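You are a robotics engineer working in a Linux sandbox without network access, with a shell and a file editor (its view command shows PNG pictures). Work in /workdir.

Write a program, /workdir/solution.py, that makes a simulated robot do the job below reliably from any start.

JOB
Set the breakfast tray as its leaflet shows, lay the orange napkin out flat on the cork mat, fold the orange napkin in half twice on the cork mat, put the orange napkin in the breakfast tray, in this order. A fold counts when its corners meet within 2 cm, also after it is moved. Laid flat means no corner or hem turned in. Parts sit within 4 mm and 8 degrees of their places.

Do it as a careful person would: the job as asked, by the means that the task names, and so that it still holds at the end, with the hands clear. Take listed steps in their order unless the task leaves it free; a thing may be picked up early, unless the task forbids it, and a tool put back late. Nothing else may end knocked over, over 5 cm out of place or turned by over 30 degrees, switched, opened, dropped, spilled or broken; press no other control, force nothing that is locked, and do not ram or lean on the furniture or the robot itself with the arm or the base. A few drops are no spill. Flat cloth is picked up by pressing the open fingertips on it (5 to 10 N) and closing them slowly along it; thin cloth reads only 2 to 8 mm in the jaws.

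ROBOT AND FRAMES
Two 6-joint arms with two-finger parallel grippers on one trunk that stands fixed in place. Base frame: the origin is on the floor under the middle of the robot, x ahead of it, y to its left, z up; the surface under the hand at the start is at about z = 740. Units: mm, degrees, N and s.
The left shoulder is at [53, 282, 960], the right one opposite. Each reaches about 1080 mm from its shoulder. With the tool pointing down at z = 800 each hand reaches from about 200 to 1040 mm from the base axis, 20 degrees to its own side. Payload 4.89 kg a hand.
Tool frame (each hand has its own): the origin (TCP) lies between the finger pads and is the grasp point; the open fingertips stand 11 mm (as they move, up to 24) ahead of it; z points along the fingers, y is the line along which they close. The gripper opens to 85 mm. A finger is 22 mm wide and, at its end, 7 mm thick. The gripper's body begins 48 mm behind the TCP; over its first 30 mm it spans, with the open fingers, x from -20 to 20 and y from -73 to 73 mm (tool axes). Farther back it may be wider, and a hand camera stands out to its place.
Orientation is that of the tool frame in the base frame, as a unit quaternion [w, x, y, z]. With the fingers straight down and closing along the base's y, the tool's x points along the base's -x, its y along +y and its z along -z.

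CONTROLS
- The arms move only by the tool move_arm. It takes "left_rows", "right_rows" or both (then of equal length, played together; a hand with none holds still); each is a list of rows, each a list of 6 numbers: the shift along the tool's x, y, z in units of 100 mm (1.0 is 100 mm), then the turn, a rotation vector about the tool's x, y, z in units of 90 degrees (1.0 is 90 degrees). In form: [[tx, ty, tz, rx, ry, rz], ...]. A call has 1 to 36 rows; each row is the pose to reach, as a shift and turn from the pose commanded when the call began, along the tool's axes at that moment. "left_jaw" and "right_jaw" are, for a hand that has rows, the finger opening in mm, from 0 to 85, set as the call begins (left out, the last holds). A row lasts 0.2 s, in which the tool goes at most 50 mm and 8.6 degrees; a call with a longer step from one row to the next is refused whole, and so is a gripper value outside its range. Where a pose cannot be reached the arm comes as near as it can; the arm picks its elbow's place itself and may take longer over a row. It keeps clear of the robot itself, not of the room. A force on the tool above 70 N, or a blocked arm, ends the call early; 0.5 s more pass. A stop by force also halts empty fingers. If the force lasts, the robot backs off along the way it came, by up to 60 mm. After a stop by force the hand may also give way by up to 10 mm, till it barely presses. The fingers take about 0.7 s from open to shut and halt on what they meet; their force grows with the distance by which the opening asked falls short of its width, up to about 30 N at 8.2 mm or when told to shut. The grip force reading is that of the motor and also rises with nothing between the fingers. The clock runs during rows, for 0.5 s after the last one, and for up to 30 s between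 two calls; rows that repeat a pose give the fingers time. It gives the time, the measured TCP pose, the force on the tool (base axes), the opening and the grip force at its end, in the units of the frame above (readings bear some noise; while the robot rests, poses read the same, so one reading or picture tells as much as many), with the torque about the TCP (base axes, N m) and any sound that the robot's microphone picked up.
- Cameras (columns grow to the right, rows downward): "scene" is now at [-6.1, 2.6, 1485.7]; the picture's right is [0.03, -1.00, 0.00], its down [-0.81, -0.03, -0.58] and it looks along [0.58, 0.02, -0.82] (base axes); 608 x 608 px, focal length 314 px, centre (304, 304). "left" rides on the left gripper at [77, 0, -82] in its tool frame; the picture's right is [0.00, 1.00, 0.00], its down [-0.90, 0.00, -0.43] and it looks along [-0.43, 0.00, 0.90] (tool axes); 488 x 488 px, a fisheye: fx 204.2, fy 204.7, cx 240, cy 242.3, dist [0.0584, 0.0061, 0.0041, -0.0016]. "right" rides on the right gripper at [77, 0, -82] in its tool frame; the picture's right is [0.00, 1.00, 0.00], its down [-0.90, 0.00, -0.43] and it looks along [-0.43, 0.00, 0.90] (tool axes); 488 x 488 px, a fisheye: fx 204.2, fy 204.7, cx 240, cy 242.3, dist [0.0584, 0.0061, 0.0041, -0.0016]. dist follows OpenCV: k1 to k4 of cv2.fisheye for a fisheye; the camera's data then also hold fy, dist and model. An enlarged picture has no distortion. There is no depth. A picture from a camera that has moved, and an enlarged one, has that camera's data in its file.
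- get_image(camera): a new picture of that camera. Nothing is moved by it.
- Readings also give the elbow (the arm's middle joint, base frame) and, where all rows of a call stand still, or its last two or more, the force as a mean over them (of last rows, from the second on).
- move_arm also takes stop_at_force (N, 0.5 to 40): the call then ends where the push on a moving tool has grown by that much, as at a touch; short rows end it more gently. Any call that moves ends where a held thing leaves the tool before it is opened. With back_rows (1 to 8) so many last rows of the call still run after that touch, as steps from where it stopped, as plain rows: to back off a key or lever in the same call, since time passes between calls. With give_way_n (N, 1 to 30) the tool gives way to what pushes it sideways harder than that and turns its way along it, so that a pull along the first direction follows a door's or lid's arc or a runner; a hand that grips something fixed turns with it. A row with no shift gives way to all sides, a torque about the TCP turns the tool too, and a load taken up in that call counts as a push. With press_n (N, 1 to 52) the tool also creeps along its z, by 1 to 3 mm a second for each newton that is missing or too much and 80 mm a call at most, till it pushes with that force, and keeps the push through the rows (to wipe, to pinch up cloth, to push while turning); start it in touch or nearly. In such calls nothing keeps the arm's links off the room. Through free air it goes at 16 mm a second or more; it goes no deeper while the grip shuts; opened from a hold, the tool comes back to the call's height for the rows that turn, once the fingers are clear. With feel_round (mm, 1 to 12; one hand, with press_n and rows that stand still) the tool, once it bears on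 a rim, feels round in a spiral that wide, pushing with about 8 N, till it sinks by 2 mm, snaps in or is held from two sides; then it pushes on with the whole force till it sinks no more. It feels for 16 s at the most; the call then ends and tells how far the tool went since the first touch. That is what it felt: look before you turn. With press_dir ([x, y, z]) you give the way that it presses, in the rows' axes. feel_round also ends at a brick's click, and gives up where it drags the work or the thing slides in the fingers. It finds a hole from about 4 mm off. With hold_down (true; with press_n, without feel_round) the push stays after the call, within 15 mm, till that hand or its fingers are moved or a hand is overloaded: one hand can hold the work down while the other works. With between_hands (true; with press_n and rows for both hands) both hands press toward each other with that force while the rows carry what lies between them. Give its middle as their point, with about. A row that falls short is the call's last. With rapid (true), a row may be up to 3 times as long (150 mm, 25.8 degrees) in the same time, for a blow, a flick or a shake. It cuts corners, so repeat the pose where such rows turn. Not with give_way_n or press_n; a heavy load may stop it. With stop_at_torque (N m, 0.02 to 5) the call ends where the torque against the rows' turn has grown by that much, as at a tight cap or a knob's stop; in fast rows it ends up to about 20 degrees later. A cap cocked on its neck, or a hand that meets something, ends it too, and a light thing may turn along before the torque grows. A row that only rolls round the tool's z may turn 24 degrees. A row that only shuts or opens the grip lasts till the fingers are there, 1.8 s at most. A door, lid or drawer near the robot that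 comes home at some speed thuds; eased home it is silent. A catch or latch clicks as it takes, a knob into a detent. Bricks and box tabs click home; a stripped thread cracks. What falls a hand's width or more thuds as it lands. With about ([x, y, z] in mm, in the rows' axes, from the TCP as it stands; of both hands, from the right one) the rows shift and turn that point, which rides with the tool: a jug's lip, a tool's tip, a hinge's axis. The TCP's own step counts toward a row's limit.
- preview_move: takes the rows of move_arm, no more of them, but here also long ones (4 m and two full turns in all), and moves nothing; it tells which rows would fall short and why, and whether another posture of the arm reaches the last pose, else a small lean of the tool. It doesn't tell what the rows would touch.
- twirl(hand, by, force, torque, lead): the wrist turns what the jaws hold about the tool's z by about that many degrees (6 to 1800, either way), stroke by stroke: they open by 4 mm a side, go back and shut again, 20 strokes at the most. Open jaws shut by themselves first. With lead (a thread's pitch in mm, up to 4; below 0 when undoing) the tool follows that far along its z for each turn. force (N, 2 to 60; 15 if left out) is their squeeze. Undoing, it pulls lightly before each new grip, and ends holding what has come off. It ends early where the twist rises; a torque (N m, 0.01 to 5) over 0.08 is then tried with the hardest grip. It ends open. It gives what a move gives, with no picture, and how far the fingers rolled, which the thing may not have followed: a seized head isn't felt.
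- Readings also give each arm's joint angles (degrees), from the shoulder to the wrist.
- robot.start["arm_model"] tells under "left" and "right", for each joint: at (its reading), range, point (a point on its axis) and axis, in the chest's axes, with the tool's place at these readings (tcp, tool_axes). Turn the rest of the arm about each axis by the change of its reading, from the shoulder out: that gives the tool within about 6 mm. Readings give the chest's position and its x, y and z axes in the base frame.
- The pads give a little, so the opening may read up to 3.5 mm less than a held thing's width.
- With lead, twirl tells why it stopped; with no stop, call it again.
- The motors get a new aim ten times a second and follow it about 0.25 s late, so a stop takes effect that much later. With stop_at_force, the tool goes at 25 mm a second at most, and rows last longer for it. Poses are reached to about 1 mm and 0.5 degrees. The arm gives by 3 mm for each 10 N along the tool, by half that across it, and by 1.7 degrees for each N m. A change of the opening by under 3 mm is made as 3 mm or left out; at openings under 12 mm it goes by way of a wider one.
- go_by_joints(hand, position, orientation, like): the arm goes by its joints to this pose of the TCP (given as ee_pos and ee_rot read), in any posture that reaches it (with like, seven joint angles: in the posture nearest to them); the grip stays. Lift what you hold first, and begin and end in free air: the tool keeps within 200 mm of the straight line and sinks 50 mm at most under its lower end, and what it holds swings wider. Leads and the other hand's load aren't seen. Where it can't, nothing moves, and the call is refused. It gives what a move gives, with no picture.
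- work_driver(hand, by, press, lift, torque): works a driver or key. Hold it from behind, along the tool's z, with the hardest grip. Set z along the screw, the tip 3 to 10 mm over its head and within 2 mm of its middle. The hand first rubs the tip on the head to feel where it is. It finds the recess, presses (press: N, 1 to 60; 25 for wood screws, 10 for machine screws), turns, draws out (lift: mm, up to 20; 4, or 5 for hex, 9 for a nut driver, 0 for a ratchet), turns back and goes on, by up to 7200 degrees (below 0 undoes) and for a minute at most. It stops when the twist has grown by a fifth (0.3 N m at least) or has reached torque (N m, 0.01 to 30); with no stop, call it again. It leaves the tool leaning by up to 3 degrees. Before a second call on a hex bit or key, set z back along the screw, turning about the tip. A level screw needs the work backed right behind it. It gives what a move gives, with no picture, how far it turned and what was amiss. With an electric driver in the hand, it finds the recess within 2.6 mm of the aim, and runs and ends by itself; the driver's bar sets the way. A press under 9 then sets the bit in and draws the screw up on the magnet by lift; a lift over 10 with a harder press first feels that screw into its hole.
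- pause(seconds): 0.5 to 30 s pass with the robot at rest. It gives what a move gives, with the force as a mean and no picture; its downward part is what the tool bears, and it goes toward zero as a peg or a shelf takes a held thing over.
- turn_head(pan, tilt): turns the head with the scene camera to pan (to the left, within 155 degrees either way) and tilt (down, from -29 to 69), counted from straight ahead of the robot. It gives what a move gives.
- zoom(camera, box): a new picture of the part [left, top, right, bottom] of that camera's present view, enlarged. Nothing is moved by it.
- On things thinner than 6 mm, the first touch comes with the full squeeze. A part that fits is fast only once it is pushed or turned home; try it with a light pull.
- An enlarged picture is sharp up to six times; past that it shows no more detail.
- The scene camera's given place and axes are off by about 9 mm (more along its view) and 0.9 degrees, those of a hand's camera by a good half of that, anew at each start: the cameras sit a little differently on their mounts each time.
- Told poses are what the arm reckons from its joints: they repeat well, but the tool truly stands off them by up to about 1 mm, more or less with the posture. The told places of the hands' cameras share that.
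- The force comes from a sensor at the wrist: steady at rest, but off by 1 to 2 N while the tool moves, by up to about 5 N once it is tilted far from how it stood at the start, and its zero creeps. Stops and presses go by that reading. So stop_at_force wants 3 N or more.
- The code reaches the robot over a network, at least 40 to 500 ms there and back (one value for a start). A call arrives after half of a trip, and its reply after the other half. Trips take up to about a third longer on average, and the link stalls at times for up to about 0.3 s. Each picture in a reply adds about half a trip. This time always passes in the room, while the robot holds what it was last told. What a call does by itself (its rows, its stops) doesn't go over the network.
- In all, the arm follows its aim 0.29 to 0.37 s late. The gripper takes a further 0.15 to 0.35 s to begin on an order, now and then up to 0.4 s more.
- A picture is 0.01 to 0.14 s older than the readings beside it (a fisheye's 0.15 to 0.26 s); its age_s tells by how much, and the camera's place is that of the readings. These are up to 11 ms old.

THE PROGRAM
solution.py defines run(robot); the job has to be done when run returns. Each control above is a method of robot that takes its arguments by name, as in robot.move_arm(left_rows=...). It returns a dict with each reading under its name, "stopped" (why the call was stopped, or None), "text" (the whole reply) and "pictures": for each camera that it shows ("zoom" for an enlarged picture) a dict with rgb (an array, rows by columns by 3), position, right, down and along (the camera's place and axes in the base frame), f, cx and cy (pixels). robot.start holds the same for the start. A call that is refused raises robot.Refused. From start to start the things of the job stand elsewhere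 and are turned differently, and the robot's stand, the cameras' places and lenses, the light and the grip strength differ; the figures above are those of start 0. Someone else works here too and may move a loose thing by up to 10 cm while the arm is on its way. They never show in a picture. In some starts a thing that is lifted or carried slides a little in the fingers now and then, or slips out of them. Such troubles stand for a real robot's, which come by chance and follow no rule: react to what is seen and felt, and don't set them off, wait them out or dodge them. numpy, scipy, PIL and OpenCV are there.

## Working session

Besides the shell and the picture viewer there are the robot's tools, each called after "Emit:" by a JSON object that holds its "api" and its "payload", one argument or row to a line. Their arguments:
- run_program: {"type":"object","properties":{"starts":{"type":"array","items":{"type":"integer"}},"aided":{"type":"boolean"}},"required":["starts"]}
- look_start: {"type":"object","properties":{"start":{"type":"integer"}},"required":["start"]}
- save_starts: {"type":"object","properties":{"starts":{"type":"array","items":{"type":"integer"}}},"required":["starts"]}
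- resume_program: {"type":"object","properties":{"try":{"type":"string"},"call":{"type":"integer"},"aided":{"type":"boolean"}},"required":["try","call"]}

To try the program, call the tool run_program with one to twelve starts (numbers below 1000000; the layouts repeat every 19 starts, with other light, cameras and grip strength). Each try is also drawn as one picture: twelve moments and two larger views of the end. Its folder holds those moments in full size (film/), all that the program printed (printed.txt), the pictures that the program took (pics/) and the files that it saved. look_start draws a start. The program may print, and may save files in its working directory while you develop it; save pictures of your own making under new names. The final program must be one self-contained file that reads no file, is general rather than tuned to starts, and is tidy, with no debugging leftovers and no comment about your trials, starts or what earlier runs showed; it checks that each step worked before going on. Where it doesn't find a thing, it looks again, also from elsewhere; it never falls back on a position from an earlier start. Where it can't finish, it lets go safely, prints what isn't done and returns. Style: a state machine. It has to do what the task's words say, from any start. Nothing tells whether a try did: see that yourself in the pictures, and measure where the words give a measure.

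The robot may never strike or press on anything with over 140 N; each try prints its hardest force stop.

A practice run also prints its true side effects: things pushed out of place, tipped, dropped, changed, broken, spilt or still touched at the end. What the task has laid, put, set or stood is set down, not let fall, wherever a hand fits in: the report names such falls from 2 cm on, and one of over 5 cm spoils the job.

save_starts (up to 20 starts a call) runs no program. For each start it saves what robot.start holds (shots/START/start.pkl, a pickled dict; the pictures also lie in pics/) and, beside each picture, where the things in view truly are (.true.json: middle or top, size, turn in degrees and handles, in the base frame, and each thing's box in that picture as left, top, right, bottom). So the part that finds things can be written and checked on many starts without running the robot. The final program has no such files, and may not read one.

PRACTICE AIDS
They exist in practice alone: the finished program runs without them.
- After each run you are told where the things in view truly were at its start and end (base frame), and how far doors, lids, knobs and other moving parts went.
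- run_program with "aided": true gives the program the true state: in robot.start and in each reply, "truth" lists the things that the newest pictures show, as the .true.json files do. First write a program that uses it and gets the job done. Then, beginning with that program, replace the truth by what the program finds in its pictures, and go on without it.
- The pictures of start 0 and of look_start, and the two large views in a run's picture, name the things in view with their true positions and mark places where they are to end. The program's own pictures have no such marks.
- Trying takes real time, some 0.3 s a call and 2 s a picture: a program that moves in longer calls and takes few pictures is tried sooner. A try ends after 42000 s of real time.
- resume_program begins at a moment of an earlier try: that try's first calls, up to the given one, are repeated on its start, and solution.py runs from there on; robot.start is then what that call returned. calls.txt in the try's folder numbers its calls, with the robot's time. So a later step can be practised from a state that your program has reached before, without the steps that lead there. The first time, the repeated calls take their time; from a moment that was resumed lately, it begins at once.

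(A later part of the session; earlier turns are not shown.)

```bash
cd /workdir && ls dev && wc -l dev/p*.py && cat mf mk
```

```text
dbg.py
e1.py
e2.py
e3.py
e4.py
e5.py
e6.py
e7.py
e8.py
e9.py
lp.py
old_p7.txt
old_p7b.txt
old_p7c.txt
old_p7d.txt
old_p7e.txt
old_p7f.txt
old_p7g.txt
old_p7h.txt
p1_base.py
p2_see.py
p3_parts.py
p4_cloth.py
p5_body.py
p6_tray.py
p7_napkin.py
p9_main.py
res.py
t1.py
t10.py
t11.py
t12.py
t13.py
t2.py
t3.py
t4.py
t5.py
t6.py
t7.py
t8.py
t9.py
tl.py
xlib.py
xs.py
  180 dev/p1_base.py
  133 dev/p2_see.py
  191 dev/p3_parts.py
  121 dev/p4_cloth.py
  203 dev/p5_body.py
  316 dev/p6_tray.py
  535 dev/p7_napkin.py
   11 dev/p9_main.py
 1690 total
#!/bin/bash
# full job with logging
cd /workdir; ./mk p1_base.py p2_see.py p3_parts.py p4_cloth.py p5_body.py p6_tray.py p7_napkin.py dbg.py e9.py
#!/bin/bash
cd /workdir/dev; cat "$@" > ../solution.py; python3 -m py_compile ../solution.py; date
```

```bash
cd /workdir && cat dev/p7_napkin.py
```

```text
PINCH_OPENING = 52.0
PINCH_FORCE = 7.0

# depth: how far inside the cloth's outline the middle of the open fingers comes down.
# tilt: if the outer finger is tilted down beside the cloth, it sweeps all layers up against the inner one.
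Pinch = namedtuple("Pinch", "opening depth tilt")
ON_TOP = Pinch(42.0, 0.0, 0.0)
WIDER = Pinch(54.0, 0.0, 0.0)
TWO_LAYERS = Pinch(42.0, 16.5, 1.5)
FOUR_LAYERS = Pinch(60.0, 25.5, 3.0)

RIDGE = 16.0
EDGE_INSET = 8.0
CORNER_CLEARANCE = 65.0
LONGEST_HANG = 1.18 * NAPKIN_SIDE
RIGHTMOST = -165.0
TABLE_FRONT = -225.0
JUT = 19.0
# The lower fingertip's way under the jutting end: (ahead of the table's edge, above the table's top).
SCOOP = ((-30, 30), (-30, -30), (-3, -30), (-3, -30), (-3, -14), (-6, 0), (-6, 7))
SCOOP_GAPE = 42.0
# The second fold's way: (share of the span, height per span, share of the hand's first slant).
PAGE_TURN = ((0.03, 0.1, 1), (0.2, 0.29, 0.8), (0.5, 0.38, 0), (0.8, 0.23, -0.7), (0.95, 0.07, -0.7), (1, 0, -0.7))


def beside(edge, inset=EDGE_INSET):
    """The place, just inside an edge, for a pinch that closes along that edge."""
    return Corner(edge.tip + inset * heading(edge.inward), edge.inward + 90)


def turned_to(yaw, closing):
    """The hand's heading nearest to `yaw` at which its fingers close along the bearing `closing`."""
    return yaw + wrap(closing - 90.0 - yaw, 180.0)


def poised(hand, hold, opening, height):
    """The pose that has both fingertips at the same height above a hold."""
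    down = leaning(hand, hold, opening, level_tips=True)
    return within_reach(hand, Pose(down.p + 11 * abs(down.R[2, 0]) * UP - height * down.R[:, 2], down.R))


class ClothHandling(TraySetting):
    """The moves by which the hands watch, pinch, carry and lay the napkin."""

    def __init__(self, body):
        super().__init__(body)
        self.holds = {}

    def effort(self, tips):
        """How awkward it is to have the fingertips at {hand: place}."""
        cost = sum(strain(hand, tip) ** 2 / 50 + 0.01 * norm(tip - shoulder(hand)) for hand, tip in tips.items())
        if len(tips) == 2:
            outward = bearing(sum(unit(tip - shoulder(hand)) for hand, tip in tips.items()))
            cost += 4 * (wrap(bearing(tips["left"] - tips["right"]) - outward - 90) / 45) ** 8
        return cost

    def share_out(self, items, place=lambda item: item):
        """Gives one or two items to the hands that reach their places best."""
        options = [dict(zip(hands, items)) for hands in itertools.permutations(SIDE, len(items))]
        return min(options, key=lambda option: self.effort({hand: place(option[hand]) for hand in option}))

    def best_hand(self, *places):
        return min((hand for hand in SIDE if hand not in self.holds),
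                   key=lambda hand: sum(self.effort({hand: place}) for place in places))

    def approach(self, goals, jaws):
        """Brings hands to their goals, once an idle hand is out of their way."""
        idle = {hand: self.parking(hand) for hand in SIDE if hand not in goals and hand not in self.holds}
        goals = {**idle, **goals}

        def one_by_one():
            return all([self.body.travel({hand: goal}, HOVER_Z, settle=2) for hand, goal in goals.items()])

        return self.body.travel(goals, HOVER_Z, jaws=jaws, settle=2) or one_by_one() or one_by_one()

    def watch(self, around, half):
        """The napkin as a free hand sees it from above, or None."""
        hand = self.best_hand(around)
        eye = around + sum(60 * unit(around - hold.tip) for hold in self.holds.values())
        self.approach({hand: camera_over(hand, at_height(eye, TABLE_Z + 1.2 * half), bearing(eye - shoulder(hand)))}, 85)
        return find_cloth(self.body.zoom(hand, circle(around, half)), around, 1.3 * half)

    def surface(self, point):
        return at_height(point, MAT_Z if self.mat.outside_by(point) < 0
                         else TRAY_FLOOR_Z if self.tray.outside_by(point) < 0 else TABLE_Z)

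    def pinch(self, corners, kind=ON_TOP):
        """Pinches the cloth at {hand: corner}; tells whether every hand has got it."""
        body, opening = self.body, kind.opening
        sweep = opening / 2 if kind.tilt else 0.0

        def hold(hand):
            corner = corners[hand]
            easy = bearing(corner.tip - shoulder(hand))
            partner = {**self.holds, **corners}.get(OTHER[hand])
            if partner:
                camera_away = 0.7 if norm(partner.tip - corner.tip) < 180 else 0.3 * (len(corners) - 1)
                easy += camera_away * wrap(bearing(partner.tip - corner.tip) - easy)
            tip = self.surface(corner.tip + (kind.depth + sweep) * heading(corner.inward))
            return Hold(tip, turned_to(easy, corner.inward))

        def pose(hand, height):
            (place, turn), inward = poised(hand, hold(hand), opening, height), corners[hand].inward
            outer_finger_down = spin(heading(inward - 90), kind.tilt)
            return Pose(place - sweep * heading(inward), outer_finger_down @ turn)

        if not (self.approach({hand: pose(hand, 45) for hand in corners}, opening)
                and body.move({hand: [pose(hand, 5)] for hand in corners}, speed=120)):
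            return False
        body.stay(corners, 3, press_n=PINCH_FORCE)
        step = {hand: sweep / 3 * heading(corner.inward) for hand, corner in corners.items()}
        for share in (2 / 3, 1 / 3) if sweep else (1 / 3,):
            body.nudge(step, 3, share * opening, press_n=PINCH_FORCE)
        body.nudge(step, 3, 0)
        body.nudge(dict.fromkeys(corners, 14 * UP), 4)
        self.holds.update({hand: hold(hand) for hand in corners})
        return self.gripping()

    def seize(self, corners):
        """Pinches, and pinches more widely with a hand that has come up empty."""
        for kind in (ON_TOP, WIDER):
            if self.pinch(corners, kind):
                return True
            self.release([hand for hand in corners if self.body.opening(hand) <= 0.4])
            corners = {hand: corner for hand, corner in corners.items() if hand not in self.holds}
            if not corners:
                break
        return False

    def gripping(self):
        return all(self.body.opening(hand) > 0.4 for hand in self.holds)

    def carry(self, stages, speed=200.0):
        """Takes the holding hands through [{hand: hold}]; tells whether they still have the cloth."""
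        paths = {hand: [] for hand in self.holds}
        for stage in stages:
            count = 1 + int(max(max(norm(stage[hand].tip - hold.tip) / (speed * ROW_SECONDS),
                                    norm(np.subtract(stage[hand][1:], hold[1:])) / ROW_TURN)
                                for hand, hold in self.holds.items()))
            for hand, hold in self.holds.items():
                steps = zip(*(np.linspace(now, then, count + 1) for now, then in zip(hold, stage[hand])))
                paths[hand] += [leaning(hand, Hold(*step)) for step in steps][1:]
            self.holds = dict(stage)
        for _ in range(3):
            if self.body.move(paths, speed=245):
                return self.gripping()
            if not (self.body.felt_slip() and self.gripping()):
                break
            done = np.argmin(sum(norm([pose.p - self.body.pose(hand).p for pose in paths[hand]]) for hand in paths))
            paths = {hand: path[done:] for hand, path in paths.items()}
        return False

    def lifted(self, height):
        return {hand: hold._replace(tip=at_height(hold.tip, MAT_Z + height)) for hand, hold in self.holds.items()}

    def release(self, hands=SIDE):
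        """Opens hands and lifts them off; the last ones to carry the cloth set it down first."""
        body = self.body
        hands = [hand for hand in hands if self.holds.pop(hand, None)]
        drops = {hand: MAT_Z + 50 - body.pose(hand).p[2] for hand in hands if body.opening(hand) > 0.4}
        if not self.holds and any(drop < -10 for drop in drops.values()):
            body.move({hand: [within_reach(hand, body.shifted(hand, drop * UP))] for hand, drop in drops.items()}, 150)
        if hands:
            body.stay(hands, 2, jaws=PINCH_OPENING)
            body.move({hand: [body.raised(hand, HOVER_Z - 50)] for hand in hands}, speed=100)

    def abreast(self, middle, way, width):
        """The places of the holding hands on either side of `middle`, across the bearing `way`."""
        if len(self.holds) == 1:
            return dict.fromkeys(self.holds, middle)
        return self.share_out([middle + side * width / 2 * heading(way + 90.0) for side in (-1, 1)])

    def lay_effort(self, tail, way, width, length, drag):
        ends = self.abreast(tail + length * heading(way), way, width)
        starts = {hand: tip + (length + 15) * UP - (length + drag) * heading(way) for hand, tip in ends.items()}
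        local = self.mat.local(np.array([*ends.values(), *starts.values()]))
        astray = np.maximum(np.maximum((-195, RIGHTMOST) - local, local - (210, 400)), 0)
        return self.effort(ends) + self.effort(starts) / 2 + np.sum(astray ** 2) / 10

    def plan_lay(self, width, length, drag, worker, turns):
        """Where to leave the cloth's tail for the worker hand, and which way to draw it."""
        def cost(option):
            tail, way = option
            ends = self.abreast(tail + length * heading(way), way, width)
            tails = tail + np.outer((-30, 110), heading(way))
            widest = self.mat.local(tail + 0.5 * length * heading(way))
            return (self.lay_effort(tail, way, width, length, drag)
                    + 3 * self.effort({**ends, worker: (tail + ends.get(worker, tail)) / 2})
                    + 0.05 * norm(tail - self.mat.centre)
                    + 5 * np.maximum(self.mat.outside_by(tails), 0).sum() + np.sum(np.minimum(widest + 50, 0) ** 2) / 5)

        spots = itertools.product(range(-120, 151, 30), repeat=2)
        return min(((self.mat.point(*spot, MAT_Z), self.mat.yaw + turn)
                    for spot in spots for turn in turns), key=cost)

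    def tauten(self):
        """Draws the hands apart till they feel the cloth between them; tells how much width that gained."""
        apart = unit(self.holds["left"].tip - self.holds["right"].tip)

        def wider(by):
            return {hand: hold._replace(tip=hold.tip + by / 2 * SIDE[hand] * apart) for hand, hold in self.holds.items()}

        def span():
            return (self.body.fingertips("left") - self.body.fingertips("right")) @ apart

        before = span()
        self.body.move({hand: [leaning(hand, hold)] for hand, hold in wider(130).items()}, speed=10, stop_at_force=3.5)
        gain = span() - before - 5
        self.holds = wider(gain)
        return gain

    def lay(self, tail, way, width, length, drag, slack=False, flap=0.0, sides=None):
        """Lets the held cloth hang free, then draws it along `way` while lowering it.

        A flap that hangs in front of the hands is kept off the table till the end.
        `sides` may tell in which direction from the middle each hand is to be.
        """
        def stages(*path):
            return [{hand: self.holds[hand]._replace(tip=tail + ahead * heading(way) + width / 2 * side + height * UP,
                                                     yaw=yaws[hand])
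                     for hand, side in sides.items()} for ahead, height in path]

        head = tail + length * heading(way)
        sides = sides or {hand: unit(tip - head) for hand, tip in self.abreast(head, way, width).items()}
        if len(sides) == 1:
            yaws = {hand: turned_to(bearing(head - shoulder(hand)), way) for hand in sides}
        else:
            turn = wrap(bearing(sides["left"]) - bearing(self.holds["left"].tip - self.holds["right"].tip))
            yaws = {hand: hold.yaw + turn for hand, hold in self.holds.items()}
        hanging, touching = (-drag, length + 20), (55 - drag, length - 25)
        if not (self.carry([self.lifted(0.7 * length)]) and self.carry(stages(hanging) * 5)):
            return False
        if slack:
            width += self.tauten()
            rightmost = self.mat.local(head + width / 2 * sides["right"])[1]
            tail = tail + max(RIGHTMOST - rightmost, 0) * self.mat.left
        return (self.carry(stages(hanging, hanging, touching, (length + 35 - drag, 25 + flap)), 130)
                and self.carry(stages((length - 15, 15 + flap), (length, 6), (length, 6)), 80))


class NapkinSpreading(ClothHandling):
    """States that lay the napkin out flat on the mat. They pinch clear of its corners, which would stay creased."""

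    def __init__(self, body):
        super().__init__(body)
        self.cloth = self.expected = self.tail = self.worker = self.length = None
        self.spreadings = 0

    def find_napkin(self):
        tries = self.attempt("find the napkin", 8)
        self.steps_done = 1
        self.release()
        cloth = self.watch(self.mat.point(0, (280, 0, -300, 450)[tries % 4], MAT_Z), 300)
        if cloth is None:
            return self.find_napkin
        self.expected = cloth.centre
        return self.inspect_napkin

    def near_sides(self):
        return self.cloth.sides_by_hem(self.mat.yaw + 180, CORNER_CLEARANCE)

    def inspect_napkin(self):
        self.attempt("lay the napkin out flat", 30)
        self.steps_done = 1
        self.release()
        self.cloth = cloth = self.watch(self.expected, 250)
        if cloth is None:
            return self.find_napkin
        self.expected, moved = cloth.centre, norm(cloth.centre - self.expected)
        if moved > 80:
            return self.inspect_napkin
        whole = (NAPKIN_SIDE - 15, NAPKIN_SIDE + 15)
        if cloth.measures(whole, whole, np.interp(self.spreadings, (1, 4), (15, 27))):
            return self.fold_once if self.mat.outside_by(cloth.outline).max() < -3 else self.slide_back
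        if self.near_sides():
            return self.take_sides
        if cloth.area < 0.35 * NAPKIN_SIDE ** 2 or not cloth.corners():
            return self.take_heap
        self.tail = min(cloth.corners(), key=lambda tail: 2 * abs(tail.angle - 90) - norm(tail.tip - cloth.centre))
        return self.take_edge

    def regroup(self):
        """Goes on with a hand that still has the napkin, if there is one."""
        holders = [hand for hand in self.holds if self.body.opening(hand) > 0.4]
        self.release(set(SIDE) - set(holders[:1]))
        self.approach({}, 85)
        self.length = LONGEST_HANG
        return self.draw_out if holders else self.inspect_napkin

    def take_heap(self):
        self.length = 0.9 * NAPKIN_SIDE
        hand = self.best_hand(self.cloth.centre)
        middle = Corner(self.cloth.centre, bearing(self.cloth.centre - shoulder(hand)) + 90)
        return self.draw_out if self.seize({hand: middle}) else self.inspect_napkin

    def draw_out(self):
        """Hangs the napkin from one hand and lays it out long; a corner ends up as its tail."""
        (holder,), (self.worker,) = self.holds, set(SIDE) - set(self.holds)
        tail, way = self.plan_lay(0, self.length, 140, self.worker, range(0, 360, 15))
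        self.expected = tail + 0.55 * self.length * heading(way)
        self.cloth = self.lay(tail, way, 0, self.length, 140) and self.watch(tail + 100 * heading(way), 200)
        if self.cloth:
            reach = norm(self.holds[holder].tip - self.cloth.outline).max()
            if reach < 0.91 * NAPKIN_SIDE:
                self.release()
            if reach < NAPKIN_SIDE / 2:
                self.cloth = self.watch(self.cloth.centre, 200)
        if not self.cloth:
            return self.inspect_napkin
        self.tail = self.cloth.farthest_corner(-heading(way))
        return self.take_edge

    def take_edge(self):
        """Pinches the straighter of the two edges that meet at the tail; a tight bundle is taken nearer its tip."""
        tries = self.attempt("get hold of an edge of the napkin", 24)
        self.length = LONGEST_HANG
        self.worker = self.best_hand(self.tail.tip, self.mat.point(0, 300))
        clearance = CORNER_CLEARANCE if self.cloth.area > 0.22 * NAPKIN_SIDE ** 2 else CORNER_CLEARANCE / 2
        edges = [self.cloth.along_from(self.tail, way * clearance) for way in (-1, 1)]
        edge, other = sorted(edges, key=lambda edge: abs(edge.angle - 180) - norm(edge.tip - self.tail.tip)
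                             - 0.1 * edge.tip @ self.mat.ahead + 50 * (abs(self.mat.outside_by(edge.tip)) < 30))
        if not self.seize({self.worker: beside(edge, 13 + 6 * (tries % 3 == 2))}):
            return self.regroup
        if (edge.tip - other.tip) @ self.mat.ahead > 0:
            self.worker = OTHER[self.worker]
        return self.lay_across if len(self.holds) == 2 else self.draw_out

    def lay_across(self):
        """Stretches the napkin between both hands, and lays it down with its tail toward the robot."""
        width, length = norm(level(self.holds["left"].tip - self.holds["right"].tip)) - 20, 0.8 * NAPKIN_SIDE
        tail, way = self.plan_lay(width, length, 70, self.worker, range(-45, 46, 15))
        if not self.lay(tail, way, width, length, 70, slack=True):
            return self.regroup
        self.expected = (self.holds["left"].tip + self.holds["right"].tip - length * heading(way)) / 2 - 6 * UP
        self.release([self.worker])
        self.cloth = self.watch(self.expected, 230)
        if not self.cloth or self.near_sides():
            return self.inspect_napkin
        self.tail = self.cloth.farthest_corner(-heading(way - 25 * SIDE[self.worker]))
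        return self.take_next_edge

    def take_next_edge(self):
        """Moves the free hand on to the edge on its own side of the tail; now and then it starts afresh."""
        if self.attempt("work along the napkin's edges", 32) % 4 == 3:
            return self.regroup
        hand, self.worker = self.worker, OTHER[self.worker]
        edge = self.cloth.along_from(self.tail, -SIDE[hand] * CORNER_CLEARANCE)
        return self.lay_across if self.seize({hand: beside(edge, 10)}) else self.regroup

    def take_sides(self):
        grips = self.share_out([beside(edge) for edge in self.near_sides()], lambda grip: grip.tip)
        return self.spread if self.seize(grips) else self.inspect_napkin

    def spread(self):
        """Lays the napkin toward the robot, so that the flap in front of the hands unfolds over the table's edge."""
        length = NAPKIN_SIDE - CORNER_CLEARANCE - RIDGE
        width = norm(self.holds["left"].tip - self.holds["right"].tip) - 8
        tail = self.mat.point(TABLE_FRONT - 30 + length, 0, MAT_Z)
        self.expected = self.mat.point(-80, 0, MAT_Z)
        if not self.lay(tail, self.mat.yaw + 180, width, length, 90, slack=True, flap=40):
            return self.regroup
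        self.release(self.share_out([self.mat.point(100, 0, MAT_Z)]))
        self.cloth = self.watch(self.expected, 220)
        if not self.cloth or self.cloth.area < 0.5 * NAPKIN_SIDE ** 2:
            return self.regroup
        self.release()
        self.spreadings += 1
        return self.slide_back

    def slide_back(self):
        """Presses on the napkin near its far hem, and slides it to the middle of the mat."""
        body = self.body
        hem = self.cloth.side_facing(self.mat.ahead)
        start, end = hem.tip - 40 * self.mat.ahead, self.mat.point(NAPKIN_SIDE / 2 - 40, 0, MAT_Z)
        hand = self.best_hand(start, end)
        hold = Hold(start, self.mat.yaw)
        last = poised(hand, hold._replace(tip=end), 85, 3)
        first = Pose(last.p + start - end, last.R)
        if self.approach({hand: Pose(first.p + 40 * UP, first.R)}, 85) and body.move({hand: [first]}, 120):
            body.stay([hand], 2, press_n=4)
            body.nudge({hand: end - start}, 16, press_n=4)
            body.nudge({hand: 30 * UP}, 2)
        self.expected = self.mat.point(0, 0, MAT_Z)
        return self.inspect_napkin


class NapkinServing(NapkinSpreading):
    """States that fold the napkin and put it in the tray."""

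    def __init__(self, body):
        super().__init__(body)
        self.closed_side = None
        self.bite = self.grips_left = 0

    def scoop_hold(self, left, slant, ahead, up, opening):
        """The hand, and the slanted hold that has its lower fingertip this far from the table's edge."""
        tip = self.mat.point(TABLE_FRONT + ahead, left, TABLE_Z + up)
        hand = self.best_hand(self.mat.point(200, left))
        yaw = turned_to(bearing(tip - shoulder(hand)), self.mat.yaw)
        across = spin(self.mat.left, -slant) @ self.mat.ahead
        return hand, Hold(tip + opening / 2 * across, yaw, slant * np.sign(wrap(self.mat.yaw - yaw)))

    def scoop_way(self, left, slant):
        opening = SCOOP_GAPE / np.sin(np.radians(slant))
        return opening, [leaning(*self.scoop_hold(left, slant, *place, opening), opening) for place in SCOOP]

    def scoop_slant(self, left):
        """The greatest slant for which the trunk leaves room; 0 if there is none."""
        return next((slant for slant in range(55, 33, -3) if all(map(clear_of_trunk, self.scoop_way(left, slant)[1]))), 0)

    def plan_strip(self):
        """Where to lay the napkin once folded: if the trunk leaves room, with one end over the table's edge."""
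        left = max((0, -20, -40), key=lambda left: self.scoop_slant(left + 15))
        return self.mat.point(TABLE_FRONT - JUT + NAPKIN_SIDE / 2 if self.scoop_slant(left + 15) else 0, left, MAT_Z)

    def fold_once(self):
        """Pinches up both ends of the fold line, and lays the two hanging halves down on each other."""
        self.steps_done, self.grips_left = 2, 3
        mat, half = self.mat, NAPKIN_SIDE / 2
        far = self.best_hand(mat.point(half, 0))
        sides = {far: mat.ahead, OTHER[far]: -mat.ahead}
        edges = {hand: beside(self.cloth.side_facing(side)) for hand, side in sides.items()}
        self.expected, width = self.plan_strip(), norm(edges["left"].tip - edges["right"].tip)
        if not self.pinch(edges):
            return self.inspect_napkin
        laid = self.lay(self.expected + half / 2 * mat.left, mat.yaw - 90, width, half - RIDGE, 70, sides=sides)
        return self.check_strip if laid else self.regroup

    def check_strip(self):
        self.release()
        self.cloth, half = self.watch(self.expected, 210), NAPKIN_SIDE / 2
        if not (self.grips_left and self.cloth
                and self.cloth.measures((half - 11, half + 11), (NAPKIN_SIDE - 18, NAPKIN_SIDE + 18), 20)):
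            return self.inspect_napkin
        self.grips_left -= 1
        return self.scoop_end if self.jut() > 5 else self.sweep_end

    def strip_end(self, sign):
        """The place to hold at the strip's far (1) or near (-1) end."""
        crease = self.cloth.corner_facing(sign * self.mat.ahead - self.mat.left)
        return self.cloth.edge_near(crease + 82 * self.mat.left, bearing(-sign * self.mat.ahead))

    def jut(self):
        return TABLE_FRONT + NAPKIN_SIDE - self.mat.local(self.strip_end(1).tip)[0]

    def scoop_end(self):
        """Brings a finger up under the end that juts over the table's edge, and grips both layers flat."""
        body, left = self.body, self.mat.local(self.strip_end(-1).tip)[1]
        slant = self.scoop_slant(left) or 31
        opening, (above, *way_in) = self.scoop_way(left, slant)
        hand, hold = self.scoop_hold(left, slant, *SCOOP[-1], opening)
        if not (self.approach({hand: above}, opening) and body.move({hand: way_in}, 60, settle=1)):
            return self.check_strip
        for narrower in np.linspace(opening, 20, 4)[1:]:
            _, hold = self.scoop_hold(left, slant, *SCOOP[-1], narrower)
            body.move({hand: [body.pose(hand), leaning(hand, hold, narrower)]}, 15, narrower)
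        body.stay([hand], jaws=0)
        self.holds[hand], self.bite = hold, self.jut()
        return self.fold_twice if self.gripping() else self.check_strip

    def sweep_end(self):
        """Sweeps up an end that lies on the mat."""
        end, self.bite = self.strip_end(-1), TWO_LAYERS.depth + TWO_LAYERS.opening / 2
        hand = self.best_hand(end.tip, self.strip_end(1).tip)
        return self.fold_twice if self.pinch({hand: end}, TWO_LAYERS) else self.check_strip

    def fold_twice(self):
        """Turns the held end of the strip over onto the other end."""
        (hand, (start, yaw, slant)), = self.holds.items()
        ahead, far_end = self.mat.ahead, self.strip_end(1).tip
        span = ((far_end - start) @ ahead - self.bite) * ahead + 4 * self.mat.left
        holds = [Hold(at_height(start + share * span, MAT_Z + 12 + rise * norm(span)), yaw, tilt * slant)
                 for share, rise, tilt in PAGE_TURN]
        if self.carry([{hand: hold} for hold in holds], 100):
            self.body.stay([hand], jaws=20)
            self.body.move({hand: [leaning(hand, holds[-1]._replace(tip=holds[-1].tip + 12 * (ahead + UP)))]}, 30)
        self.release()
        self.expected, self.closed_side = far_end - NAPKIN_SIDE / 4 * ahead, -ahead
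        self.cloth = self.watch(self.expected, 160)
        return self.check_tray if self.is_square() else self.inspect_napkin

    def is_square(self):
        side = (NAPKIN_SIDE / 2 - 12, NAPKIN_SIDE / 2 + 14)
        return self.cloth is not None and self.cloth.measures(side, side, 16)

    def check_tray(self):
        """Makes sure where the tray stands now."""
        self.attempt("find the tray again", 3)
        self.steps_done = 3
        self.approach({"right": camera_over("right", self.tray.point(-30, 30, 1050), self.tray.yaw)}, 85)
        rough = find_slab(self.body.look("right"), TRAY_SIZE, self.tray.centre, self.tray.yaw)
        view = self.body.zoom("right", circle(self.tray.centre, 250))
        tray, seen = max((refine_slab(view, guess) for guess in (self.tray, rough) if guess), key=lambda fit: fit[1])
        if seen < 0.3:
            return self.check_tray
        self.tray = tray
        return self.serve

    def serve(self):
        """Draws the folded napkin by its closed side, low over the rim and into the tray."""
        self.attempt("put the napkin in the tray", 6)
        crease = self.cloth.side_facing(self.closed_side)
        way, goal = crease.inward + 180, self.tray.point(0, 0, TRAY_FLOOR_Z)
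        if self.pinch({"right": crease}, FOUR_LAYERS):
            stages = [self.lifted(20)]
            tip, yaw, _ = self.holds["right"]
            while norm(goal - tip) > 110 and len(stages) < 25:
                turn = np.clip(wrap(bearing(goal - tip) - way), -24, 24)
                way, yaw = way + turn, yaw + turn
                tip = at_height(tip + 30 * heading(way), MAT_Z + 45)
                stages.append({"right": Hold(tip, yaw)})
            stages += [{"right": Hold(goal + share * level(tip - goal) + height * UP, yaw)}
                       for share, height in ((0.3, 35), (0, 10))]
            self.carry(stages, 80)
            self.closed_side = heading(way + wrap(yaw_of(self.body.pose("right")) - yaw))
            self.expected = at_height(self.body.fingertips("right") - 40 * self.closed_side, TRAY_FLOOR_Z)
        self.release()
        return self.check_served

    def check_served(self):
        self.cloth = self.watch(self.expected, 160)
        if not self.is_square():
            return self.inspect_napkin
        if self.tray.outside_by(self.cloth.outline).max() > 0:
            return self.serve
        self.steps_done = 4
        return None

    def stand_clear(self):
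        """Sets down whatever the hands hold, and takes them away from the work."""
        self.release()
        if self.holding():
            self.start_over()
        self.approach({}, 85)
```

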